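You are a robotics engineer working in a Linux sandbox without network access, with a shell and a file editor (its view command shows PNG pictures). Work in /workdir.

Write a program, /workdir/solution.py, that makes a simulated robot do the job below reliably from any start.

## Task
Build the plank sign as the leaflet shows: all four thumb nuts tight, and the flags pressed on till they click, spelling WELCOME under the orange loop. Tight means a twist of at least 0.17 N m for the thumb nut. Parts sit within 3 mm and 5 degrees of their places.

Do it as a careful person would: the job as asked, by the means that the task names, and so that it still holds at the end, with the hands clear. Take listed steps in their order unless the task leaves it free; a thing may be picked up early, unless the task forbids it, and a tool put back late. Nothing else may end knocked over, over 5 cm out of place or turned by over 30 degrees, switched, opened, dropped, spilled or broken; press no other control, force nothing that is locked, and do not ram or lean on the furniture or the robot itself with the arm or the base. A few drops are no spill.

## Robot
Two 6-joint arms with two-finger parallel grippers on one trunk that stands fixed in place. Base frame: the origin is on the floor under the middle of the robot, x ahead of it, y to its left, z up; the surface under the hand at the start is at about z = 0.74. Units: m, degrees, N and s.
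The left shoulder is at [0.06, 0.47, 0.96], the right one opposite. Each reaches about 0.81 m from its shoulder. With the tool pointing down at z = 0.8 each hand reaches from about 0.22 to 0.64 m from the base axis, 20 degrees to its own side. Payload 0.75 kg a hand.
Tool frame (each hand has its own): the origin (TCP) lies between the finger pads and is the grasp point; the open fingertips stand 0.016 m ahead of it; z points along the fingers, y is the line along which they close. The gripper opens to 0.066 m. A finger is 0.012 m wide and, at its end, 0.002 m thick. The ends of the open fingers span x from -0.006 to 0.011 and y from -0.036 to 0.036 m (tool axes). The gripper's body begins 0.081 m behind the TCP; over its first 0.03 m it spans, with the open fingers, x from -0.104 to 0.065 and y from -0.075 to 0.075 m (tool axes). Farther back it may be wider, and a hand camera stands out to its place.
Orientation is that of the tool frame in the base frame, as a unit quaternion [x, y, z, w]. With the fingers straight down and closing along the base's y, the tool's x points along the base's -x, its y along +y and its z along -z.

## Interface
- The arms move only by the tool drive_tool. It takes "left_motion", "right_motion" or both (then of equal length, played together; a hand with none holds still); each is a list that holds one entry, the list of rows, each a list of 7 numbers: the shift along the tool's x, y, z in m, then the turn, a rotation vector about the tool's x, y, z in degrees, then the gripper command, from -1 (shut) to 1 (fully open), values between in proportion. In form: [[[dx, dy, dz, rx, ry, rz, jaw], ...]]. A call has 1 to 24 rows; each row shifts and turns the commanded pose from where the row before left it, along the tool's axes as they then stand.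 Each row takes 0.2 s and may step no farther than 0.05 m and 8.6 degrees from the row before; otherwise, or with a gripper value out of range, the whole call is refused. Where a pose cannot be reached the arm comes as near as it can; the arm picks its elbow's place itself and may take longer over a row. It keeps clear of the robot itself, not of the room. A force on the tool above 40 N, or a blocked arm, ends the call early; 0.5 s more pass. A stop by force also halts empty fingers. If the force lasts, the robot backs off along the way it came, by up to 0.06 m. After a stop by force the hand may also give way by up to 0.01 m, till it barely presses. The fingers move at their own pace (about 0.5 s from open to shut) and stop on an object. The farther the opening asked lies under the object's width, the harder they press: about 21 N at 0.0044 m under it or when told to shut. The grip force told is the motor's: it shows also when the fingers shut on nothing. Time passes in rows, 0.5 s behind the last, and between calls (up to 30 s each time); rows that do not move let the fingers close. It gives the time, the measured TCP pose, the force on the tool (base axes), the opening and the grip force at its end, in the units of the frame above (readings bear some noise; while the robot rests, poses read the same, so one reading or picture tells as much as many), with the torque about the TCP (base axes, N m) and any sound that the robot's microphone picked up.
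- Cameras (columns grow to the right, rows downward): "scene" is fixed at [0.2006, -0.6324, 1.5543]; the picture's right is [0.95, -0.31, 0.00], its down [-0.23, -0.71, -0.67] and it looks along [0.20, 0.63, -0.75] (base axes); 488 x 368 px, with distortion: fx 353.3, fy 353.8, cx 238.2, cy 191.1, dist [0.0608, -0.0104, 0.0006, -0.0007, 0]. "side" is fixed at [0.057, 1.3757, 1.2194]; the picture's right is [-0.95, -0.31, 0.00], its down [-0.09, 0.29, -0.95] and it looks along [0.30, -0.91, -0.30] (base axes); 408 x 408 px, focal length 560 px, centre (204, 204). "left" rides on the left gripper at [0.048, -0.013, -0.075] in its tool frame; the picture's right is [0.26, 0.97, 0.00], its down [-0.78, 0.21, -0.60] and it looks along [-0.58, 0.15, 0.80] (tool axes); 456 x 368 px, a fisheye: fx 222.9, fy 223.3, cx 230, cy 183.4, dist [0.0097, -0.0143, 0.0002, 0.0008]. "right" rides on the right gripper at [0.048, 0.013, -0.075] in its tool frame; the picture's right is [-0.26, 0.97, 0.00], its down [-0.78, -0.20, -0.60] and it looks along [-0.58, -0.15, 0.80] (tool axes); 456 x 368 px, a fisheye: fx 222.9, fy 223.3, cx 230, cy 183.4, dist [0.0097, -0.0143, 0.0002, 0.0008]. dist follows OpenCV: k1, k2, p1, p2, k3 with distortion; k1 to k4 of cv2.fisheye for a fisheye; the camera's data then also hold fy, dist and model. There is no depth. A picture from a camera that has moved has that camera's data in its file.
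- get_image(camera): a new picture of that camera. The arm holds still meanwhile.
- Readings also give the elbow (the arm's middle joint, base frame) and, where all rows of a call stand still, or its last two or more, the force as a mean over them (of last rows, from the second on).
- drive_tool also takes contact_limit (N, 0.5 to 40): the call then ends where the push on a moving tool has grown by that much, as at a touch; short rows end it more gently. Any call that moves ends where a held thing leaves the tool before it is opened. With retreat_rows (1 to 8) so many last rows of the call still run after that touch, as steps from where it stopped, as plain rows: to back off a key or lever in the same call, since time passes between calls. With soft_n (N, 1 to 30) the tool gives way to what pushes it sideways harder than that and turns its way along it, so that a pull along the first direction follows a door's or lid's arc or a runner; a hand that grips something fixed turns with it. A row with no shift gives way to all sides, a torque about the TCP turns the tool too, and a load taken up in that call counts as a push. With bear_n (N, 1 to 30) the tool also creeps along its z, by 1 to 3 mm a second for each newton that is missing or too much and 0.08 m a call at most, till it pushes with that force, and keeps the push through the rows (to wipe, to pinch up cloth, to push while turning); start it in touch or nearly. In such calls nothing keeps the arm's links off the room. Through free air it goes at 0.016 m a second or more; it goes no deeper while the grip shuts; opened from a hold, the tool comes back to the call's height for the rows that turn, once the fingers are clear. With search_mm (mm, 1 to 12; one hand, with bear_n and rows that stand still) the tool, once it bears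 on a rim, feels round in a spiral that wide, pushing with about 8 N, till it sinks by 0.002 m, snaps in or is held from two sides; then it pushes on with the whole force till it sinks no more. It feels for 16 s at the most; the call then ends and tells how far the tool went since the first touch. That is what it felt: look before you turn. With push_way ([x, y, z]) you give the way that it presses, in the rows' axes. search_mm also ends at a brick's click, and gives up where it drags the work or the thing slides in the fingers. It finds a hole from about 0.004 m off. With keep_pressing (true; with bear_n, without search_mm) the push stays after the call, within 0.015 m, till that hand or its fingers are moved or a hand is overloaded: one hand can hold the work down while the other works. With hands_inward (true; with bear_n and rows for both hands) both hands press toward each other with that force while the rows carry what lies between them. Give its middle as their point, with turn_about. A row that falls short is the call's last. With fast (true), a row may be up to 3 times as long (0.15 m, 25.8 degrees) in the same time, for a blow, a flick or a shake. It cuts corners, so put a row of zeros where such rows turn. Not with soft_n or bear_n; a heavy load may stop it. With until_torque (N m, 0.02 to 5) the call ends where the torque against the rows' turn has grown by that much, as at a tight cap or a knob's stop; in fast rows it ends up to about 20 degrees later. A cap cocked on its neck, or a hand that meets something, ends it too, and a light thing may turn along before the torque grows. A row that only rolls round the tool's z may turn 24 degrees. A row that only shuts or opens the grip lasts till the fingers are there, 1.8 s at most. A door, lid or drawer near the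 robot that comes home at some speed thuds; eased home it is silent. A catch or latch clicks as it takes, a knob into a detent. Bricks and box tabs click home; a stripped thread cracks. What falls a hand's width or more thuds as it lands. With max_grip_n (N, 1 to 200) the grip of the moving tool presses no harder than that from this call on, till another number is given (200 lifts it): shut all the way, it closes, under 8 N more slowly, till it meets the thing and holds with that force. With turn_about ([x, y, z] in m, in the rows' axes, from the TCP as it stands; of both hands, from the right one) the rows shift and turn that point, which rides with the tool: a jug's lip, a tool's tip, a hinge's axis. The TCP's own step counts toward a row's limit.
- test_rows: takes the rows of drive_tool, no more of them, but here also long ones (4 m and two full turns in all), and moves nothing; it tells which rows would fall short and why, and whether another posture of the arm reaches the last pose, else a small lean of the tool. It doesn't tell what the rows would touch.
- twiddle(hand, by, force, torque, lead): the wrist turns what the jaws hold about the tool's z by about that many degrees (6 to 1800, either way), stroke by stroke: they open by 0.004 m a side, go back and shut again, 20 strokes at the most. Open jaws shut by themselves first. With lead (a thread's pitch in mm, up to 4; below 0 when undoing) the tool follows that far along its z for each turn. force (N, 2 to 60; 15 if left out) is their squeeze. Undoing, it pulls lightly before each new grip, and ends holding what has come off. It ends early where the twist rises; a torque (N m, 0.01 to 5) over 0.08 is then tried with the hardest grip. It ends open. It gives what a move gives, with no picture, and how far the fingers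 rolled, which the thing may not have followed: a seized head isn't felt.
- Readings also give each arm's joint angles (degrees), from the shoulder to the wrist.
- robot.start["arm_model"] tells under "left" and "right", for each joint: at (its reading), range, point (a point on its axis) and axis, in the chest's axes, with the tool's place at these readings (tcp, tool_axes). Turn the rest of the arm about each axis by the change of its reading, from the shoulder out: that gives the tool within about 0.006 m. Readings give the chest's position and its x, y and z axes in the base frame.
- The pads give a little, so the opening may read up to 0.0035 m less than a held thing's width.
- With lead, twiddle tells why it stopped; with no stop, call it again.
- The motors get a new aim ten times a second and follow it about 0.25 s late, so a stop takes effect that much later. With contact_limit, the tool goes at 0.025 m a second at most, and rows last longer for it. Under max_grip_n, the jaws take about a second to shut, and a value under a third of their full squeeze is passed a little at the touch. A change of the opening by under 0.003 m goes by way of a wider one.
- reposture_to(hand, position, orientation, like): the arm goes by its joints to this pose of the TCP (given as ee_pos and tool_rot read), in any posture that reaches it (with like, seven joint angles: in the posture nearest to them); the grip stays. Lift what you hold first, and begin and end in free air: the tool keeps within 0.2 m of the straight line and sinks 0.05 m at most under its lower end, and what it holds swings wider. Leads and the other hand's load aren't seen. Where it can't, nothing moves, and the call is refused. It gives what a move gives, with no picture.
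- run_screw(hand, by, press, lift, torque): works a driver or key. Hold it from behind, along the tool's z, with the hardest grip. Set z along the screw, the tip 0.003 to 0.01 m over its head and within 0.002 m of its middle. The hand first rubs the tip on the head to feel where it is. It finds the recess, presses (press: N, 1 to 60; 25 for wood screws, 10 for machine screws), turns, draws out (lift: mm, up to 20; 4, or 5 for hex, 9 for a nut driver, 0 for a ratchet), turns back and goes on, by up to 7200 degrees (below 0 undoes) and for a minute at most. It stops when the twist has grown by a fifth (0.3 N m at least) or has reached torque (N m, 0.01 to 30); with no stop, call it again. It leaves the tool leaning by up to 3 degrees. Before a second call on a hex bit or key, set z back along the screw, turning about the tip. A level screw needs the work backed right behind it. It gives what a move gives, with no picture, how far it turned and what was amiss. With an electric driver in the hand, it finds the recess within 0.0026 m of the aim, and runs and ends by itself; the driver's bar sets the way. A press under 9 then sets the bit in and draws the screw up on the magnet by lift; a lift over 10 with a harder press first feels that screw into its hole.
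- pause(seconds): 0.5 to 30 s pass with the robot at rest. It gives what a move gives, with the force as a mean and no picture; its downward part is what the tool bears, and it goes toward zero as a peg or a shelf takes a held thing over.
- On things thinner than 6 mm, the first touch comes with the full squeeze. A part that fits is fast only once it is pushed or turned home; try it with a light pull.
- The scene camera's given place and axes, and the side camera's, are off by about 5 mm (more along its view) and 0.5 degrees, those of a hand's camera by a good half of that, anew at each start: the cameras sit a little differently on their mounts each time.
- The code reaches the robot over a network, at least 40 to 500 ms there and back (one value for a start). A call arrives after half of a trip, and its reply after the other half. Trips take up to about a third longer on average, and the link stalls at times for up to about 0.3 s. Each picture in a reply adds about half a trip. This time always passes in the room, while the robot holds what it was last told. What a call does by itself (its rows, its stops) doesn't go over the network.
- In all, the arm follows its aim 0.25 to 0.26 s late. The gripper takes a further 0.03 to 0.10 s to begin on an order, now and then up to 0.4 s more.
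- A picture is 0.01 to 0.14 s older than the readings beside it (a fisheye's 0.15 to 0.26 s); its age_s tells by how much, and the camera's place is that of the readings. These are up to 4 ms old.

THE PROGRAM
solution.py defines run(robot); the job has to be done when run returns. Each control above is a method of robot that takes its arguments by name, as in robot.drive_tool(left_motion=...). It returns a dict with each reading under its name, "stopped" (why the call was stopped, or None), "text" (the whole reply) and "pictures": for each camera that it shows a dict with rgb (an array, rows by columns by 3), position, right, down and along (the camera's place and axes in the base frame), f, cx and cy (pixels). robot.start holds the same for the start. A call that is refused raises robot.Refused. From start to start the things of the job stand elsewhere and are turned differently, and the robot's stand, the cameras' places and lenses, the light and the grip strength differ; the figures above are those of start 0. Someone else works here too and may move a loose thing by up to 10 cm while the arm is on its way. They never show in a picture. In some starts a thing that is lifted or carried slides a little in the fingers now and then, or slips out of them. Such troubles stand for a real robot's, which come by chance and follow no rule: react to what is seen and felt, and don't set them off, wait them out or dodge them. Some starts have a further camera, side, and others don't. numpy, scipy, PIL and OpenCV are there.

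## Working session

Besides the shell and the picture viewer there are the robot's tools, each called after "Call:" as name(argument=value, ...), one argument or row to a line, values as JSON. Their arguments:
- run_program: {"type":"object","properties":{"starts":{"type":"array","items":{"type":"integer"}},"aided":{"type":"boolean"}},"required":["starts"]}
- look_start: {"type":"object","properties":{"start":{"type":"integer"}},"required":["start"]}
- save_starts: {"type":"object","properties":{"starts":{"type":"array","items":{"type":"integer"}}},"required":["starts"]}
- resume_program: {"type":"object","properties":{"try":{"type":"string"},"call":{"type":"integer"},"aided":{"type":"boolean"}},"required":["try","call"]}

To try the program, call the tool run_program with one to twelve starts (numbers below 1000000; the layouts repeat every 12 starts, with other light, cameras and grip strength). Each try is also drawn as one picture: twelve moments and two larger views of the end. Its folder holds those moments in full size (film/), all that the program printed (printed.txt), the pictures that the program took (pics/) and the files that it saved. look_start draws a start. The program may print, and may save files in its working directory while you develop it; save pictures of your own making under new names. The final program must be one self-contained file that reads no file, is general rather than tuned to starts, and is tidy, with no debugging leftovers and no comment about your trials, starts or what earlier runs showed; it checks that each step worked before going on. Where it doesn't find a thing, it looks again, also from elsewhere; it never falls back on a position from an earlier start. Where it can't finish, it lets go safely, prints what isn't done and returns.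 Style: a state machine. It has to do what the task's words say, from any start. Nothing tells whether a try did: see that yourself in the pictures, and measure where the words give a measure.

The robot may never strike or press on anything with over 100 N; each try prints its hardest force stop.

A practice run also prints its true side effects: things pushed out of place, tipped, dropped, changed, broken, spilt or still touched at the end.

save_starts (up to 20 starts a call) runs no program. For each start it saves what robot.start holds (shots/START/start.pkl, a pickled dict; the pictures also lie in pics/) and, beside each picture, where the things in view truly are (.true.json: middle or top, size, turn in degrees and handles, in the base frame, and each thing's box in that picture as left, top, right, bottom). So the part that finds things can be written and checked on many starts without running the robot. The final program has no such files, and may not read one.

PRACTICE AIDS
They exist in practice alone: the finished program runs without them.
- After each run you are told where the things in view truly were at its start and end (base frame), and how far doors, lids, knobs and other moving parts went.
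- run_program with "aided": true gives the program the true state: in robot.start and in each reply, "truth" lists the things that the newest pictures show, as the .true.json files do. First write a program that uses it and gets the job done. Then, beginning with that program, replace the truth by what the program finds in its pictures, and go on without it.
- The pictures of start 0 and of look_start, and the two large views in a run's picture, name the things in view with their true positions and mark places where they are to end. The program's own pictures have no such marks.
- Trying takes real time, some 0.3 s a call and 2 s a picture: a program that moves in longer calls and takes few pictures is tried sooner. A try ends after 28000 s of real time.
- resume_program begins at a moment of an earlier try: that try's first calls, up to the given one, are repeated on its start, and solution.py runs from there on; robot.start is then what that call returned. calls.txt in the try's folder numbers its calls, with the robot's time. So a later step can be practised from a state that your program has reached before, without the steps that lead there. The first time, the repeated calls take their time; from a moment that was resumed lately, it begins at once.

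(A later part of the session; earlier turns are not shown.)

```bash
cd /workdir; cat src/head.txt src/kin.py src/shapes.py src/cam.py
```

```text
"""Builds the plank sign: three planks, two straps, four thumb nuts and the flags that spell WELCOME.

The hands' cameras survey the table, which also calibrates the arms. The board is drawn to where both hands reach it.
Each part is then taken up, handed on by way of a free spot if need be, and worked onto its posts under the camera.
Lengths are in metres and angles in radians, but spreads and leeways are written in millimetres and degrees.
"""
import numpy as np
from scipy.spatial.transform import Rotation as Rot

MM, DEG = 0.001, np.pi / 180
UNITS = np.array([MM] * 3 + [DEG] * 3)
UP = np.array([0.0, 0.0, 1.0])


def unit(v):
    return np.asarray(v, float) / (np.linalg.norm(v) + 1e-12)


def rotation(vector):
    return Rot.from_rotvec(vector).as_matrix()


def rotvec(matrix):
    return Rot.from_matrix(matrix).as_rotvec()


def pose(R=None, p=(0, 0, 0)):
    T = np.eye(4)
    T[:3, 3] = p
    if R is not None:
        T[:3, :3] = R
    return T


def inv(T):
    return pose(T[:3, :3].T, -T[:3, :3].T @ T[:3, 3])


def apply(T, points):
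    return np.asarray(points, float) @ T[:3, :3].T + T[:3, 3]


def flat(x, y, z, yaw=0.0):
    return pose(rotation(UP * np.radians(yaw)), (x, y, z))


def wrapped(angle):
    return (angle + np.pi) % (2 * np.pi) - np.pi


def heading(T):
    """The turn of a frame about the vertical, taken from its y axis."""
    return np.arctan2(-T[..., 0, 1], T[..., 1, 1])


def shifted(T, twist):
    return pose(rotation(twist[3:]) @ T[:3, :3], T[:3, 3] + twist[:3])


def difference(T, base):
    return np.r_[T[:3, 3] - base[:3, 3], rotvec(T[:3, :3] @ base[:3, :3].T)]


def lift(xy, z=0.0):
    xy = np.asarray(xy, float)
    return np.concatenate([xy, np.broadcast_to(z, xy.shape[:-1])[..., None]], -1)


def raised(T, by):
    return pose(None, UP * by) @ T


def level(T, z=None):
    return flat(T[0, 3], T[1, 3], T[2, 3] if z is None else z, heading(T) / DEG)


def down(p, yaw=0.0, pitch=0.0, roll=0.0):
    R = Rot.from_euler('ZYX', [yaw, -pitch, roll], degrees=True).as_matrix()
    return pose(R @ np.diag([-1.0, 1.0, -1.0]), p)


class Chain:
    """Forward and inverse kinematics of one arm, from the robot's own model."""

    def __init__(self, model, chest):
        used = [i for i, (low, high) in enumerate(model['range']) if high > low]
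        self.used = used
        self.at = np.radians(np.array(model['at'])[used])
        self.range = np.radians(np.array(model['range'])[used])
        self.point = np.array(model['point'])[used] + chest
        self.axis = np.array([unit(model['axis'][i]) for i in used])
        self.home = pose(Rot.from_matrix(np.array(model['tool_axes']).T).as_matrix(), np.array(model['tcp']) + chest)

    def forward(self, q):
        T, points, axes = np.eye(4), [], []
        for R, point, axis in zip(rotation(self.axis * (q - self.at)[:, None]), self.point, self.axis):
            points.append(apply(T, point))
            axes.append(T[:3, :3] @ axis)
            T = T @ pose(R, point - R @ point)
        T = T @ self.home
        axes = np.array(axes)
        return T, np.vstack([np.cross(axes, T[:3, 3] - np.array(points)).T, axes.T])

    def inverse(self, T, q):
        q = q.copy()
        for _ in range(40):
            now, J = self.forward(q)
            e = np.r_[T[:3, 3] - now[:3, 3], rotvec(T[:3, :3] @ now[:3, :3].T)]
            if np.abs(e).max() < 1e-6:
                return q
            step = np.linalg.solve(J.T @ J + 1e-6 * np.eye(6), J.T @ e)
            q += step * min(1.0, 0.4 / np.abs(step).max())
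        return None
TABLE = 0.740
END, ROW, PEG_PITCH = 144 * MM, 42 * MM, 36.5 * MM
HOLE, POST = 3.5 * MM, 3.0 * MM
STUD_HEIGHT, DOWEL_HEIGHT, PEG_HEIGHT = 22 * MM, 13 * MM, 8 * MM


def box(length, width):
    return np.array([[-1, -1], [1, -1], [1, 1], [-1, 1]]) * [length / 2, width / 2] * MM


def ring(radius, count):
    turn = np.arange(count) * 2 * np.pi / count
    return radius * np.c_[np.cos(turn), np.sin(turn)]


class Shape:
    """A convex prism whose top face is z = 0, with holes in it and posts (x, y, height, tip radius) on it."""

    def __init__(self, outline, height, holes=(), posts=(), hole_radius=HOLE):
        self.outline, self.height = np.array(outline, float), height
        self.holes, self.posts, self.hole_radius = holes, posts, hole_radius
        self.sides = np.roll(self.outline, -1, 0) - self.outline
        self.lengths = np.linalg.norm(self.sides, axis=1)
        self.normals = np.c_[self.sides[:, 1], -self.sides[:, 0]] / self.lengths[:, None]
        self.offsets = (self.normals * self.outline).sum(1)
        self.radius = np.linalg.norm(self.outline, axis=1).max()

    def distance(self, points):
        return (np.asarray(points)[..., :2] @ self.normals.T - self.offsets).max(-1)

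    def hides(self, eye, points, margin):
        normals = np.vstack([np.c_[self.normals, np.zeros(len(self.normals))], UP, -UP])
        room = np.r_[self.offsets + margin, -0.7 * MM, self.height] - normals @ eye
        rate = (points - eye) @ normals.T
        t = room / np.where(np.abs(rate) < 1e-12, 1e-12, rate)
        return np.where(rate < 0, t, 0).max(1) < np.where(rate >= 0, t, 1).min(1).clip(max=1)


STUDS = [(x, y) for x in (-END, END) for y in (-ROW, ROW)]
PLANK_HOLES = [(-END, 0), (END, 0)]
BOARD = Shape(box(310, 120), 14 * MM, posts=[(x, y, STUD_HEIGHT, 2.5 * MM) for x, y in STUDS]
              + [(x, 0, DOWEL_HEIGHT, 2 * MM) for x in (-END, END)])
PLANK = Shape(box(314, 41), 8 * MM, PLANK_HOLES)
ARROW = Shape(np.array([[-157, -20.5], [157, -20.5], [174, 0], [157, 20.5], [-157, 20.5]]) * MM, 8 * MM, PLANK_HOLES,
              [(k * PEG_PITCH, 0, PEG_HEIGHT, 1.5 * MM) for k in range(-3, 4)])
STRAP = Shape(box(120, 20), 5 * MM, [(-ROW, 0), (0, 0), (ROW, 0)])
NUT = Shape(ring(12.75 * MM, 16), 13 * MM, [(0, 0)], hole_radius=3.1 * MM)
FLAG = Shape(np.array([[-16, 20], [-16, -14], [0, -26], [16, -14], [16, 20]]) * MM, 12 * MM)
TRAY = Shape(box(310, 228), 4 * MM)

SHAPES = {'purple plank': PLANK, 'black plank': ARROW, 'green plank': PLANK, 'strap': STRAP, 'nut': NUT,
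          **dict.fromkeys('WELCOM', FLAG)}
LEAFLET = ([(name, flat(0, y, 8 * MM)) for name, y in (('purple plank', ROW), ('black plank', 0), ('green plank', -ROW))]
           + [('strap', flat(x, 0, 13 * MM, 90)) for x in (-END, END)]
           + [('nut', flat(x, y, 26 * MM)) for x, y in STUDS]
           + [(letter, flat((k - 3) * PEG_PITCH, 0, 20 * MM)) for k, letter in enumerate('WELCOME')])
import cv2

LENS_FIELD = 1.02
FINGER_HULLS = [np.array(hull) * MM for hull in (
    [(9.5, 0, 15), (-2, 0, 15), (9.5, 2, 15), (-2, 2, 15), (20.5, 5.6, -40), (20, 23.5, -40), (-20, 6.7, -57),
     (-20, 25, -57)],
    [(x, y, z) for y in (6, 27) for x, z in ((19, -38), (26, -44), (27.5, -52), (21, -62), (21, -70), (-22, -70),
                                             (-22, -55))])]


class View:
    """One picture with its lens; points are given in the camera's own frame."""

    def __init__(self, picture, arm=None):
        axes = np.array([picture['right'], picture['down'], picture['along']], float).T
        self.T = pose(Rot.from_matrix(axes).as_matrix(), picture['position'])
        self.f = np.array([picture['f'], picture.get('fy', picture['f'])])
        self.c = np.array([picture['cx'], picture['cy']])
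        self.dist = np.array(picture.get('dist', np.zeros(5)), float)
        self.fisheye = picture.get('model') == 'fisheye'
        self.rgb = np.asarray(picture['rgb'], np.float32)
        self.arm, self.tool, self.mount = arm, self.T, np.eye(4)
        self.clear = np.zeros(self.rgb.shape[:2], np.float32)
        self.clear[3:-3, 3:-3] = 1
        self.reckoned, self.lever = self.T, np.eye(6)
        self.spread = np.array([0.02 * MM] * 3 + [0.01 * DEG] * 3)
        if arm is not None:
            self.joints, self.width = arm.exact_joints(self.T @ inv(arm.nominal_mount), arm.joints), arm.width
            self.reckon()
            self.mask_fingers(arm.width)
        self.correct(np.zeros(6))
        light = np.sqrt(self.rgb + 10)
        rough = np.linalg.norm(light - cv2.blur(light, (5, 5)), axis=2)
        self.grain = 0.03 + 0.7 * float(np.median(rough[self.clear > 0]))

    def reckon(self):
        self.mount = self.arm.mount
        self.reckoned, self.lever = self.arm.forward(self.joints)
        self.correct(np.zeros(6))

    def correct(self, twist):
        self.tool = shifted(self.reckoned, twist)
        self.T = self.tool @ self.mount

    def mask_fingers(self, width):
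        rows, columns = np.indices(self.clear.shape)
        self.clear[np.hypot(columns - self.c[0], rows - self.c[1]) > LENS_FIELD * self.f[0]] = 0
        for side in (-1, 1):
            for hull in FINGER_HULLS:
                corners = apply(inv(self.mount), (hull + [0, width / 2, 0]) * [1, side, 1])
                share = np.linspace(0, 1, 7)[:, None, None, None]
                lines = self.project((corners[:, None] * share + corners * (1 - share)).reshape(-1, 3))
                outline = cv2.convexHull(np.round(lines).astype(np.int32))
                cv2.fillConvexPoly(self.clear, outline, 0)
                cv2.polylines(self.clear, [outline], True, 0, 9)

    def project(self, X):
        r = np.hypot(X[..., 0], X[..., 1]) + 1e-12
        k = self.dist
        if self.fisheye:
            t = np.arctan2(r, X[..., 2])
            q = t * t
            s = t * (1 + q * (k[0] + q * (k[1] + q * (k[2] + q * k[3])))) / r
        else:
            s = 1 / np.maximum(X[..., 2], 1e-3)
            q = np.minimum((r * s) ** 2, 3.0)
            s = s * (1 + q * (k[0] + q * k[1]))
        return self.c + self.f * X[..., :2] * s[..., None]

    def rays(self, pixels):
        m = (np.asarray(pixels, float) - self.c) / self.f
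        d = np.linalg.norm(m, axis=-1) + 1e-12
        k, t = self.dist, d.copy()
        for _ in range(8):
            q = t * t
            t = d / (1 + q * (k[0] + q * (k[1] + (q * (k[2] + q * k[3]) if self.fisheye else 0))))
        t = t if self.fisheye else np.arctan(t)
        return np.concatenate([m * (np.sin(t) / d)[..., None], np.cos(t)[..., None]], -1)


def sample(image, pixels, how=cv2.INTER_LINEAR):
    pixels = np.asarray(pixels, np.float32)
    grid = pixels.reshape(-1, pixels.shape[-2], 2) if pixels.ndim > 2 else pixels[:, None]
    out = cv2.remap(image, grid, None, how, borderMode=cv2.BORDER_CONSTANT)
    return out.reshape(pixels.shape[:-1] + image.shape[2:])
```

```bash
cd /workdir; cat src/fit.py src/arm.py
```

```text
OUTLINE, FOOT, CREASE, IN_HOLE, ON_POST = range(5)


def tint(rgb):
    """Colour apart from brightness: red against green, and blue against green."""
    light = np.log(np.maximum(rgb, 0) + 10)
    return np.stack([light[..., 0] - light[..., 1], light[..., 2] - light[..., 1]], -1)


def edge_points(shape, eye, focal, holes=True):
    """Points on the edges that are seen from the eye: place, tangent, a point just inside, kind, blur in pixels."""
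    rows = []

    def add(P, tangent, inward, kind, doubt=0.0):
        rows.append(np.c_[P, np.broadcast_to(tangent, P.shape), P + 0.2 * MM * inward, np.full(len(P), kind),
                          np.broadcast_to(doubt, len(P))])

    def pixels(P, step, tangent):
        ray = P - eye
        across = np.cross(ray, tangent)
        return focal * np.abs(across @ step) / np.linalg.norm(across, axis=1) / np.linalg.norm(ray, axis=1)

    for a, side, length, normal in zip(shape.outline, shape.sides, shape.lengths, lift(shape.normals)):
        count = max(1, int(length / (3 * MM)))
        P = lift(a + side * ((np.arange(count) + 0.5) / count)[:, None])
        tangent = lift(side / length)
        if (eye - P[0]) @ normal < 0:
            add(P, tangent, -normal, OUTLINE)
            continue
        wall = pixels(P, UP * shape.height, tangent)
        wide = wall > 3.5
        add(P[wide], tangent, -normal, CREASE)
        add(P[wide] - UP * shape.height, tangent, UP, FOOT, 0.3)
        add(P[~wide] - UP * shape.height * 0.6, tangent, -normal, OUTLINE, wall[~wide] * 0.6)
    around = lift(ring(1.0, 12))
    for centre in shape.holes if holes else ():
        add(lift(centre) + around * shape.hole_radius, np.cross(UP, around), around, IN_HOLE)
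    for x, y, height, tip in shape.posts:
        levels, radii = np.array([0, height - 2 * (POST - tip), height]), np.array([POST, POST, tip])
        ray = unit([x, y, height / 2] - eye)
        side = unit(np.cross(UP, ray))
        normals = np.delete(ring(1.0, 12), (0, 6), 0) @ [side, np.cross(ray, side)]
        span = np.linalg.norm(normals[:, :2], axis=1, keepdims=True)
        outermost = (levels * normals[:, 2:] + radii * span).argmax(1)
        add(lift([x, y] + radii[outermost, None] * normals[:, :2] / span, levels[outermost]), np.cross(ray, normals),
            -normals, ON_POST, 0.3)
        shank = np.arange(1 * MM, levels[1], 1.5 * MM / np.hypot(*ray[:2]))
        for outward in (side, -side):
            add(lift(np.tile([x, y], (len(shank), 1)), shank) + outward * POST, np.cross(ray, side), -outward, ON_POST)
    rows = np.vstack(rows)
    return rows[:, :3], rows[:, 3:6], rows[:, 6:9], rows[:, 9].astype(int), rows[:, 10]


def find_edges(view, X, tangents, inner, reach, masked=True):
    """Looks across each expected edge; gives its strongest steps with the colours on both sides."""
    at = view.project(X)
    along = view.project(X + 0.2 * MM * tangents) - at
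    spacing = np.linalg.norm(along, axis=1) * 15
    along /= np.linalg.norm(along, axis=1)[:, None] + 1e-12
    normal = np.c_[along[:, 1], -along[:, 0]]
    normal *= np.where(((view.project(inner) - at) * normal).sum(1) > 0, -1, 1)[:, None]
    steps = np.arange(-reach - 2.5, reach + 2.6, 0.5)
    line = at[:, None] + steps[:, None] * normal[:, None]
    colour = sum(sample(view.rgb, line + k * along[:, None], cv2.INTER_CUBIC) for k in (-1.2, 0, 1.2)) / 3
    clear = (sample(view.clear, line)[:, 5:-5] > 0.99) | (not masked)
    light = np.sqrt(np.maximum(colour, 0) + 10)
    strength = np.linalg.norm(light[:, 7:-3] - light[:, 3:-7], axis=2)
    soft = np.minimum(np.linalg.norm(light[:, 10:] - light[:, 7:-3], axis=2),
                      np.linalg.norm(light[:, 3:-7] - light[:, :-10], axis=2))
    peak = np.zeros_like(clear)
    peak[:, 1:-1] = (strength[:, 1:-1] > strength[:, :-2]) & (strength[:, 1:-1] >= strength[:, 2:])
    sharp = np.maximum(strength - 0.8 * soft, 0) * (peak & clear)
    best = np.argsort(-sharp, 1)[:, :max(4, reach // 4)].clip(1, strength.shape[1] - 2)
    row = np.arange(len(X))[:, None]
    rise = np.linalg.norm(colour[:, 7:-3] - colour[:, 3:-7], axis=2)
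    a, b, c = (rise[row, best + k] for k in (-1, 0, 1))
    offset = steps[5:-5][best] + 0.25 * np.clip((a - c) / np.minimum(a - 2 * b + c, -1e-9), -3, 3)
    return dict(at=at, normal=normal, offset=offset, strength=sharp[row, best], spacing=spacing,
                inside=colour[row, best + 1], outside=colour[row, best + 9])


class Edges:
    """The edges of one thing in one picture."""

    def __init__(self, view, thing, others, reach):
        self.view, self.thing, self.count = view, thing, 0
        frame = inv(view.T) @ thing.seen_in(view)
        eye = inv(frame)[:3, 3]
        if eye[2] < 0.01:
            return
        P, tangent, inner, kind, doubt = edge_points(thing.shape, eye, view.f[0], not thing.mounted)
        X = apply(frame, P)
        keep = (X[:, 2] > 0.02) & (sample(view.clear, view.project(X)) > 0.99)
        for other in others:
            if other is not thing and keep.any() and not (other.name == 'hand' and other.parent is view.arm):
                into = inv(other.seen_in(view)) @ view.T
                keep &= ~other.shape.hides(into[:3, 3], apply(into, X), 1.5 * MM)
        self.count = int(keep.sum())
        if not self.count:
            return
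        self.P, self.kind, self.doubt = P[keep], kind[keep], doubt[keep]
        found = find_edges(view, X[keep], tangent[keep] @ frame[:3, :3].T, apply(frame, inner[keep]), reach)
        self.normal = found['normal']
        self.place = (found['at'] * self.normal).sum(1)[:, None] + found['offset']
        self.share = np.where(self.kind < IN_HOLE, np.minimum(1, found['spacing'] / 4), 0.7)
        self.merit = self.judge(found, frame)
        self.noise = view.grain / (found['strength'] + 1e-3)

    def judge(self, found, frame):
        view, thing = self.view, self.thing
        inside, outside = tint(found['inside']), tint(found['outside'])
        merit = np.minimum(found['strength'] / (3 * view.grain), 1) ** 2 * np.sqrt(found['strength'])
        face = view.project(apply(frame, self.P[self.kind <= CREASE] * [0.8, 0.6, 0]))
        face = face[sample(view.clear, face) > 0.99] if len(face) else face
        brighter = found['inside'].sum(2) > found['outside'].sum(2)
        if thing.shape is BOARD:
            greyer = (inside - outside) @ [-0.6, 0.8]
            gates = [1, 1.05 - brighter, 0.05 + brighter, 1, np.clip(0.3 + greyer * 6, 0.05, 1)]
            return merit * np.choose(self.kind[:, None], gates)
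        if len(face) > 3:
            own = np.median(tint(sample(view.rgb, face)), axis=0)
            spread = 0.12 + 0.3 * np.linalg.norm(own)
            like_in, like_out = (np.exp(-0.5 * ((side - own) ** 2).sum(2) / spread ** 2) for side in (inside, outside))
            outline = 0.03 + like_in * (1.05 - like_out)
            brass = np.clip((inside - outside) @ [3, -5], 0, 1)
            gates = [outline, outline, 0.03 + 0.5 * like_in * like_out, like_in * brighter, like_out * brass]
            merit = merit * np.choose(self.kind[:, None], gates)
        return merit

    def misses(self):
        """Distances in pixels to the edges found, how they change with a shift, and the points in the base frame."""
        view = self.view
        world = apply(self.thing.seen_in(view), self.P)
        X = apply(inv(view.T), world)
        at = (view.project(X) * self.normal).sum(1)
        slope = np.stack([(view.project(X + 1e-5 * axis) * self.normal).sum(1) - at for axis in view.T[:3, :3]], 1)
        return at[:, None] - self.place, slope / 1e-5, world

    def equations(self, slack):
        """The same for the best edge at each point, weighted by the trust in it."""
        miss, slope, world = self.misses()
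        variance = 0.16 + self.doubt[:, None] ** 2 + np.minimum(self.noise, 3) ** 2
        near = 1 / (1 + miss ** 2 / (slack ** 2 + 2 * variance))
        vote = self.merit * near ** 2
        row, best = np.arange(len(miss)), vote.argmax(1)
        trust = vote[row, best] / (vote.sum(1) + 0.02) * near[row, best] ** 2
        self.miss = miss[row, best]
        self.hit = (np.abs(self.miss) < 1.2 + self.doubt) & (self.merit[row, best] > 0.08)
        weight = np.sqrt(self.share * trust / (variance[row, best] + 0.1 * slack ** 2))
        return self.miss * weight, slope * weight[:, None], world


def jump(view, things, others, reach=32):
    """The pose of the first thing, which bears the rest, after the level shift and turn that most edges vote for."""
    root = things[0]
    groups = [group for group in (Edges(view, thing, others, reach) for thing in things) if group.count]
    if not groups:
        return root.local
    miss, slope, world = (np.concatenate(column) for column in zip(*(group.misses() for group in groups)))
    merit = np.concatenate([np.minimum(group.merit, 1) * group.share[:, None] for group in groups])
    steps = np.arange(-reach, reach + 1)
    votes = (merit[..., None] * np.exp(-0.5 * ((miss[..., None] + steps) / 1.8) ** 2)).max(1)
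    votes[:, [0, -1]] = 0
    frame = root.base_in(view)[:3, :3]
    lever = np.c_[slope @ frame[:, :2], np.cross(world - root.seen_in(view)[:3, 3], slope) @ frame[:, 2]]
    spread, fine = root.spread[[0, 1, 5]], np.array([1, 1, 1.6 / root.shape.radius]) * MM
    counts = (2.5 * spread / fine).astype(int)
    trials = (np.indices(2 * counts + 1).reshape(3, -1).T - counts) * fine
    score = np.zeros(len(trials))
    for row, change in zip(votes, lever):
        score += row.take((trials @ change + reach + 0.5).astype(int), mode='clip')
    x, y, yaw = trials[(score * (1 - 0.01 * ((trials / spread) ** 2).sum(1))).argmax()]
    return shifted(root.local, np.array([x, y, 0, 0, 0, yaw]))


def adjust(views, things, reaches, others=(), shared=None):
    """Moves the things, and a little the cameras, till the modelled edges lie on those in the pictures.

    shared maps an arm to the spread of the unknowns that all of its pictures have in common (see View.lever).
    """
    shared = shared or {}
    slots, size = {}, 0
    for key, width in [(t, 6) for t in things] + [(v, 6) for v in views] + [(a, len(s)) for a, s in shared.items()]:
        slots[key] = slice(size, size + width)
        size += width
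    common = {arm: np.zeros(len(spread)) for arm, spread in shared.items()}
    own = {view: np.zeros(6) for view in views}
    for view in views:
        view.correct(np.zeros(6))
    for reach in reaches:
        groups = [Edges(view, thing, list(things) + list(others), reach) for view in views for thing in things]
        groups = [group for group in groups if group.count]
        for slack in np.geomspace(0.7 * reach, max(0.2 * reach, 0.5), 4):
            H, g = np.zeros((size, size)), np.zeros(size)

            def add(where, J, r):
                H[np.ix_(where, where)] += J.T @ J
                g[where] += J.T @ r

            index = np.arange(size)
            for thing in things:
                add(index[slots[thing]], *thing.expectation())
            for view in views:
                add(index[slots[view]], np.diag(1 / view.spread), own[view] / view.spread)
            for arm, spread in shared.items():
                add(index[slots[arm]], np.diag(1 / spread), common[arm] / spread)
            for group in groups:
                r, slope, world = group.equations(slack)
                view, thing, blocks = group.view, group.thing, []
                while thing in slots:
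                    frame = thing.base_in(view)[:3, :3]
                    arm = world - thing.seen_in(view)[:3, 3]
                    blocks.append((thing, np.c_[slope @ frame, np.cross(arm, slope) @ frame]))
                    thing = thing.parent
                if view.arm is None or thing is not view.arm:
                    J = -np.c_[slope, np.cross(world - view.tool[:3, 3], slope)]
                    blocks += [(view, J)] + ([(view.arm, J @ view.lever)] if view.arm in shared else [])
                add(np.concatenate([index[slots[key]] for key, _ in blocks]), np.hstack([J for _, J in blocks]), r)
            step = -np.linalg.solve(H, g)
            for thing in things:
                thing.local = shifted(thing.local, step[slots[thing]])
            for arm in shared:
                common[arm] += step[slots[arm]]
            for view in views:
                own[view] += step[slots[view]]
                view.correct(own[view] + (view.lever @ common[view.arm] if view.arm in shared else 0))
    covariance = np.linalg.inv(H)
    for thing in things:
        mine = [group for group in groups if group.thing is thing]
        thing.support = sum(group.share.sum() for group in mine)
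        thing.match = sum((group.share * group.hit).sum() for group in mine) / max(thing.support, 1e-6)
        thing.error = np.sqrt(np.diag(covariance)[slots[thing]])
    for view in views:
        view.groups = [group for group in groups if group.view is view]
        view.error = np.sqrt(np.diag(covariance)[slots[view]])
    return common


def track(views, group, fitted, others):
    """Fits things from where they are expected, or from farther off if that fits clearly better.

    The first of the group bears the rest of it. Gives the share of the group's edges that were seen.
    """
    def fit(poses):
        for thing, local in zip(fitted, poses):
            thing.local = local
        adjust(views, fitted, (10, 7, 5, 3, 3), others)
        support = sum(thing.support for thing in group)
        return sum(thing.support * thing.match for thing in group) / (support + 1), [thing.local for thing in fitted]

    near = [thing.local for thing in fitted]
    far = [jump(views[0], group, fitted + others)] + near[1:]
    leap = np.abs(difference(far[0], near[0])) @ [1, 1, 0, 0, 0, group[0].shape.radius]
    far_share, far = fit(far) if leap > 2.5 * MM else (0, None)
    share = fit(near)[0]
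    return fit(far)[0] if far_share > share + 0.03 else share


class Thing:
    """Something on the table. Its pose is kept in the frame of its parent: the table (None), the board or a hand."""

    def __init__(self, name, shape, local, parent=None):
        self.name, self.shape, self.parent, self.mounted = name, shape, parent, False
        self.score = self.support = self.match = 0.0
        self.lay(local)

    def base_in(self, view):
        return np.eye(4) if self.parent is None else self.parent.seen_in(view)

    def seen_in(self, view):
        return self.base_in(view) @ self.local

    @property
    def T(self):
        return self.seen_in(None)

    @property
    def corners(self):
        return apply(self.T, lift(self.shape.outline))

    def distance(self, places):
        """How far places lie outside its outline, seen from above."""
        T = self.T
        return self.shape.distance(apply(inv(T), lift(np.asarray(places)[..., :2], T[2, 3])))

    def lay(self, local):
        """Gives it a pose, and takes the height and slant of that pose as those at which it rests."""
< truncated lines 288-320 >
...arange(len(X)), merit.argmax(1)
            slope = np.stack([((view.project(X - 1e-5 * axis) - found['at']) * found['normal']).sum(1) / 1e-5
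                              for axis in frame[:3, :3].T], 1)
            good = merit[row, best] > 1
            slopes.append(slope[good])
            misses.append(found['offset'][row, best][good])
        slope, miss, step = np.vstack(slopes), np.concatenate(misses), np.zeros(3)
        for slack in np.geomspace(reach, 0.5, 6):
            weighted = slope / (1 + ((miss - slope @ step) / slack) ** 2)[:, None] ** 2
            step = np.linalg.solve(weighted.T @ slope + np.eye(3) * 1e5, weighted.T @ miss)
        shift += step
    return shift
FRICTION = np.radians([0.07, 0.78, 0.4, 0.12, 0.15, 0.1])
SAG = np.radians([0, -1.05, -0.47, 0, 0.1, 0])
TRIM = 0.5 * DEG
SWEEP_ROWS = 22
LOOSE = (1.5, 1.5, 1.5, 0.5, 0.5, 0.5)
WRIST, OPENING, TIP = 0.2, 66 * MM, 16 * MM
NEAREST, REACH = 0.24, 0.575
CLEAR = TABLE + 0.058
FLIP = down((0, 0, 0))
HAND_BODIES = [(Shape(box(34, 76), 0.040), 0.004, -0.024), (Shape(box(56, 124), 0.056), 0.0, -0.080),
               (Shape(box(190, 150), 0.080), -0.03, -0.155)]


class Trouble(Exception):
    """A step did not go as it should."""


class Arm:
    """One arm. Poses are those that the tool truly has, as far as the calibration knows."""

    def __init__(self, robot, side):
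        self.robot, self.side = robot, side
        self.outward = 1 if side == 'left' else -1
        self.chain = Chain(robot.start['arm_model'][side], np.array(robot.start['chest position']))
        self.shoulder = self.chain.point[1]
        self.clockwise = np.sign(self.chain.axis[5] @ self.chain.home[:3, 2])
        self.nominal_mount = inv(self.chain.home) @ View(robot.start['pictures'][side]).T
        self.mount = self.nominal_mount.copy()
        self.errors = np.zeros(12)
        self.jaw, self.held, self.wood, self.clicks = 1.0, None, np.zeros(2), 0
        self.bodies = [Thing('hand', shape, pose(FLIP[:3, :3], (x, 0, z)), self) for shape, x, z in HAND_BODIES]
        self.read(robot.start)
        self.halted()

    def read(self, reply):
        self.reply = reply
        self.reading = pose(Rot.from_quat(reply[self.side + '_tool_rot']).as_matrix(), reply[self.side + '_ee_pos'])
        rough = np.radians(np.array(reply[self.side + '_joint angles'])[self.chain.used])
        self.joints = self.exact_joints(self.reading, rough)
        self.width = reply[self.side + '_width']
        self.force = np.array(reply[self.side + '_contact_force'])
        self.twist = reply[self.side + '_wrist_torque'][2]

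    def exact_joints(self, reading, rough):
        joints = self.chain.inverse(reading, rough)
        return rough if joints is None or np.abs(joints - rough).max() > 3 * DEG else joints

    def halted(self):
        self.aim, self.command, self.lead, self.adrift = self.reading, self.joints.copy(), np.zeros(6), True
        self.resume()

    def anchor(self):
        """Rows count from the robot's own aim, which it does not tell; a move by the joints makes that aim known."""
        self.command = self.joints + self.offset(self.joints, self.lead)
        self.aim = self.chain.forward(self.command)[0]
        self.read(self.robot.reposture_to(hand=self.side, position=self.aim[:3, 3].tolist(),
                                          orientation=Rot.from_matrix(self.aim[:3, :3]).as_quat().tolist(),
                                          like=list(self.reply[self.side + '_joint angles'])))
        self.adrift = False
        self.resume()

    def offset(self, joints, lead):
        """How far the aim has to lie from the joints; at the shoulder, sag and friction grow with the reach."""
        reach = np.linalg.norm((self.chain.forward(joints)[0][:3, 3] - self.shoulder)[:2])
        return (lead + SAG) * [1, reach / 0.45, 1, 1, 1, 1]

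    def resume(self, trimmed=False):
        """Takes the present place as the beginning of the next move; trimmed, the aim keeps its offset from it."""
        self.goal = self.joints.copy()
        self.trim = np.clip(self.command - self.joints - self.offset(self.joints, self.lead), -TRIM, TRIM) * trimmed

    def forward(self, joints):
        """The true pose at these joint readings, and how it changes with the twelve calibration errors."""
        T, J = self.chain.forward(joints + self.errors[:6])
        lever = np.c_[J, np.eye(6)[:, :3], np.r_[T[:3, :3], np.zeros((3, 3))]]
        T[:3, 3] += lever[:3, 6:] @ self.errors[6:]
        return T, lever

    def inverse(self, T, seed):
        flange = pose(T[:3, :3], T[:3, 3] - self.errors[6:9] - T[:3, :3] @ self.errors[9:])
        joints = self.chain.inverse(flange, seed + self.errors[:6])
        return None if joints is None else joints - self.errors[:6]

    @property
    def tool(self):
        return self.forward(self.joints)[0]

    @property
    def target(self):
        return self.forward(self.goal)[0]

    def seen_in(self, view):
        return view.tool if view is not None and view.arm is self else self.tool

    def stretch(self, T):
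        return np.linalg.norm(T[..., :3, 3] - WRIST * T[..., :3, 2] - self.shoulder, axis=-1)

    def swing_and_roll(self, T):
        """About where the first and the last joint stand for poses with the hand about upright."""
        out, home = T[..., :3, 3] - WRIST * T[..., :3, 2] - self.shoulder, self.chain.home[:3, 3] - self.shoulder
        swing = np.arctan2(out[..., 1], out[..., 0]) - np.arctan2(home[1], home[0])
        roll = (heading(T) - heading(self.chain.home) - swing) * np.sign(self.chain.axis[5, 2])
        return self.chain.at[0] + swing * self.chain.axis[0, 2], wrapped(self.chain.at[5] + roll)

    def posture(self, T):
        """Joint readings for a pose with the hand about upright, or None where the arm does not get there."""
        if not NEAREST < self.stretch(T) < REACH + 0.008:
            return None
        seed = self.chain.at.copy()
        seed[[0, 5]] = self.swing_and_roll(T)
        joints = self.inverse(T, seed)
        if joints is None:
            return None
        joints[5] = wrapped(joints[5])
        room = np.minimum(joints - self.chain.range[:, 0], self.chain.range[:, 1] - joints)
        return joints if room.min() > 4 * DEG and joints[4] > 12 * DEG else None

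    def line(self, T, step=0.03, start=None):
        """Joint readings along the straight way to a pose."""
        start = self.goal if start is None else start
        end = self.posture(T)
        if end is None:
            raise Trouble(f'the {self.side} hand does not reach {T[:3, 3].round(3)}')
        begin = self.forward(start)[0]
        middle = self.forward((start + end) / 2)[0]
        turn = sum(np.linalg.norm(difference(middle, other)[3:]) for other in (begin, T))
        count = int(max(np.linalg.norm(T[:3, 3] - begin[:3, 3]) / step, turn / (6.5 * DEG))) + 1
        path = []
        for share in np.arange(1, count + 1) / count:
            between = start + share * (end - start)
            wanted = pose(self.forward(between)[0][:3, :3], begin[:3, 3] + share * (T[:3, 3] - begin[:3, 3]))
            joints = self.inverse(wanted, between) if self.stretch(wanted) < REACH + 0.012 else None
            path.append(between if joints is None else joints)
        return path

    def row(self, shift, turn):
        """The robot takes a row to 0.1 mm and 0.01 degrees, and its aim is reckoned on in the same way."""
        shift, turn = np.round(shift, 4), np.round(turn / DEG, 2)
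        self.aim = self.aim @ pose(rotation(turn * DEG), shift)
        return [*shift.tolist(), *turn.tolist(), self.jaw]

    def rows_to(self, joints, lead):
        self.goal, self.lead, self.command = joints, lead, joints + self.offset(joints, lead) + self.trim
        wanted, rows = self.chain.forward(self.command)[0], []
        way = difference(wanted, self.aim)
        for left in range(int(max(np.linalg.norm(way[:3]) / 0.049, np.linalg.norm(way[3:]) / (8.5 * DEG))) + 1, 0, -1):
            step = inv(self.aim) @ wanted
            rows.append(self.row(step[:3, 3] / left, rotvec(step[:3, :3]) / left))
        return rows

    def still(self, count):
        return [[0.0] * 6 + [self.jaw]] * count

    def follow(self, path):
        """Drives through joint readings; each joint's aim leads it by what its friction holds back."""
        rows = []
        for joints in path:
            self.trim = self.trim * np.exp(-np.abs(joints - self.goal) / (5 * DEG))
            rows += self.rows_to(joints, np.clip(self.lead + 8 * (joints - self.goal), -FRICTION, FRICTION))
        rows += self.still(2)
        for first in range(0, len(rows), 24):
            self.drive(rows[first:first + 24])

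    def drive(self, rows, **stop):
        """Sends rows and tells whether they all ran; a stop that was not asked for is trouble."""
        reply = self.robot.drive_tool(**{self.side + '_motion': [rows]}, **stop)
        self.read(reply)
        self.clicks += 'click' in reply['text']
        if not reply['stopped'] and 'out of reach' not in reply['text']:
            return True
        self.halted()
        if not stop:
            raise Trouble(reply['stopped'] or f'the {self.side} hand fell short')
        return False

    def move(self, T, step=0.03):
        self.follow(self.line(T, step))

    def shift(self, by, step=0.03):
        self.move(pose(None, by) @ self.target, step)

    def way_up(self, height):
        """The way straight up to a height of the TCP; at the end of the reach it draws the hand in a little."""
        here = self.target
        if here[2, 3] > height - 2 * MM:
            return [self.goal]
        above = raised(here, height - here[2, 3])
        inward = lift(unit((self.shoulder - here[:3, 3])[:2]))
        return self.line(pose(None, inward * max(self.stretch(above) - REACH - 5 * MM, 0)) @ above, 0.015)

    def travel(self, T):
        """Goes up, across and down to a pose, so that the fingers and their load pass over all that lies about."""
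        load = self.held.shape.height + 0.05 * self.held.shape.radius if self.held else 0
        height = max(CLEAR + TIP + load, T[2, 3])
        if self.adrift:
            self.follow(self.way_up(height + 0.02))
            self.anchor()
        path = self.way_up(height)
        path += path[-1:] + self.line(raised(T, height - T[2, 3]), 0.03 if self.held else 0.045, path[-1])
        self.follow(path + path[-1:] + self.line(T, 0.015, path[-1]))

    def park(self):
        home = down((0.3, 0.45 * self.outward, 0.98))
        if np.linalg.norm(home[:3, 3] - self.target[:3, 3]) > 0.02:
            path = self.way_up(CLEAR + 0.05)
            self.follow(path + self.line(home, 0.045, path[-1]))
        if self.adrift:
            self.anchor()

    def nudge(self, twist, leeway):
        """A small correction from where the tool stands, by the joints that give it with the least turning."""
        self.resume(True)
        before, J = self.joints, self.forward(self.joints)[1][:, :6] / leeway[:, None]
        change = np.zeros(6)
        for _ in range(3):
            cost = np.where(change * self.lead < 0, 4.0, 1.0) / (0.6 * DEG) ** 2
            change = np.linalg.solve(J.T @ J + np.diag(cost), J.T @ (twist / leeway))
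        moving = np.abs(change) > 0.025 * DEG
        limit = np.where(moving, np.sign(change) * FRICTION, self.lead)
        self.drive(self.rows_to(before + change, self.lead + 0.85 * (limit - self.lead)) + self.still(1))
        stuck = moving & ((self.joints - before) * np.sign(change) < 0.4 * np.abs(change))
        self.lead = np.where(stuck, 0.7 * limit, limit)

    def creep(self, T, leeway, tries=8):
        """Takes out what the arm's weight and friction leave of the way to a pose."""
        leeway = np.array(leeway) * UNITS
        for n in range(tries):
            miss = difference(T, self.tool)
            if (np.abs(miss) < leeway * (1 + 0.15 * n)).all():
                break
            self.nudge(miss, leeway)
        self.resume(True)

    def settle(self, T, leeway=LOOSE, step=0.01):
        self.move(T, step)
        self.creep(T, leeway)

    def wiggle(self, end, tight, radius, yaw, pace):
        """Sinks to a pose while the tool sweeps to and fro. Over the last, tight stretch it may come to rest sooner."""
        middle = self.target
        depth, stalled, phase = (middle - end)[2, 3], 0.0, 0.0
        for _ in range(int(depth / pace) + 8):
            path, left = [self.goal], (self.tool - end)[2, 3]
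            if left < 0.7 * MM or stalled > 3 * MM:
                break
            sink = min(left, pace if left < tight + 3 * MM else 2 * MM)
            way = difference(end, middle) * sink / left
            way[2] = -sink
            for _ in range(SWEEP_ROWS):
                phase, middle = phase + 30 * DEG, shifted(middle, way / SWEEP_ROWS)
                lean = radius / (WRIST + TIP) * np.sin(phase) * np.array([np.cos(0.22 * phase), np.sin(0.22 * phase), 0])
                turn = rotation(lean + UP * yaw * np.clip(1 - left / depth, 0, 1) * np.sin(1.37 * phase))
                joints = self.inverse(middle @ pose(turn, (turn[:, 2] - UP) * WRIST), path[-1])
                path.append(path[-1] if joints is None else joints)
            self.follow(path[1:])
            above = (self.tool - end)[2, 3]
            stalled = max(stalled + sink - (left - above), 0) * (above < tight + 2 * MM)
        self.move(middle, 1 * MM)

    def bear_down(self, force, farthest):
        """Presses down step by step till something clicks or the force is reached; tells whether either came."""
        clicks = self.clicks
        for _ in range(int(farthest / (2 * MM))):
            self.shift(-2 * MM * UP, 1 * MM)
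            if self.clicks > clicks or self.force[2] > force:
                return True
        return False

    def ease(self):
        self.resume()
        self.lead = np.zeros(6)
        self.follow([self.goal])

    @property
    def rolled(self):
        """The last joint's command, counted clockwise for a hand that points down."""
        return self.command[5] * self.clockwise

    def roll_to(self, angle, step=23.5 * DEG, **stop):
        """Turns the last joint alone and tells whether it got there."""
        turn = angle - self.rolled
        count = int(abs(turn) / step) + 1
        self.goal, self.command = (np.r_[joints[:5], angle * self.clockwise] for joints in (self.goal, self.command))
        self.lead[5] = self.trim[5] = 0
        return self.drive([self.row(np.zeros(3), UP * turn / count) for _ in range(count)] + self.still(2), **stop)

    def aim_jaws(self, width):
        self.jaw = float(np.clip(2 * width / OPENING - 1, -1, 1))

    def grip(self, width):
        self.aim_jaws(width)
        self.drive(self.still(1))

    def picture(self):
        view = View(self.robot.get_image(camera=self.side)['pictures'][self.side], self)
        self.joints = view.joints
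        return view
```

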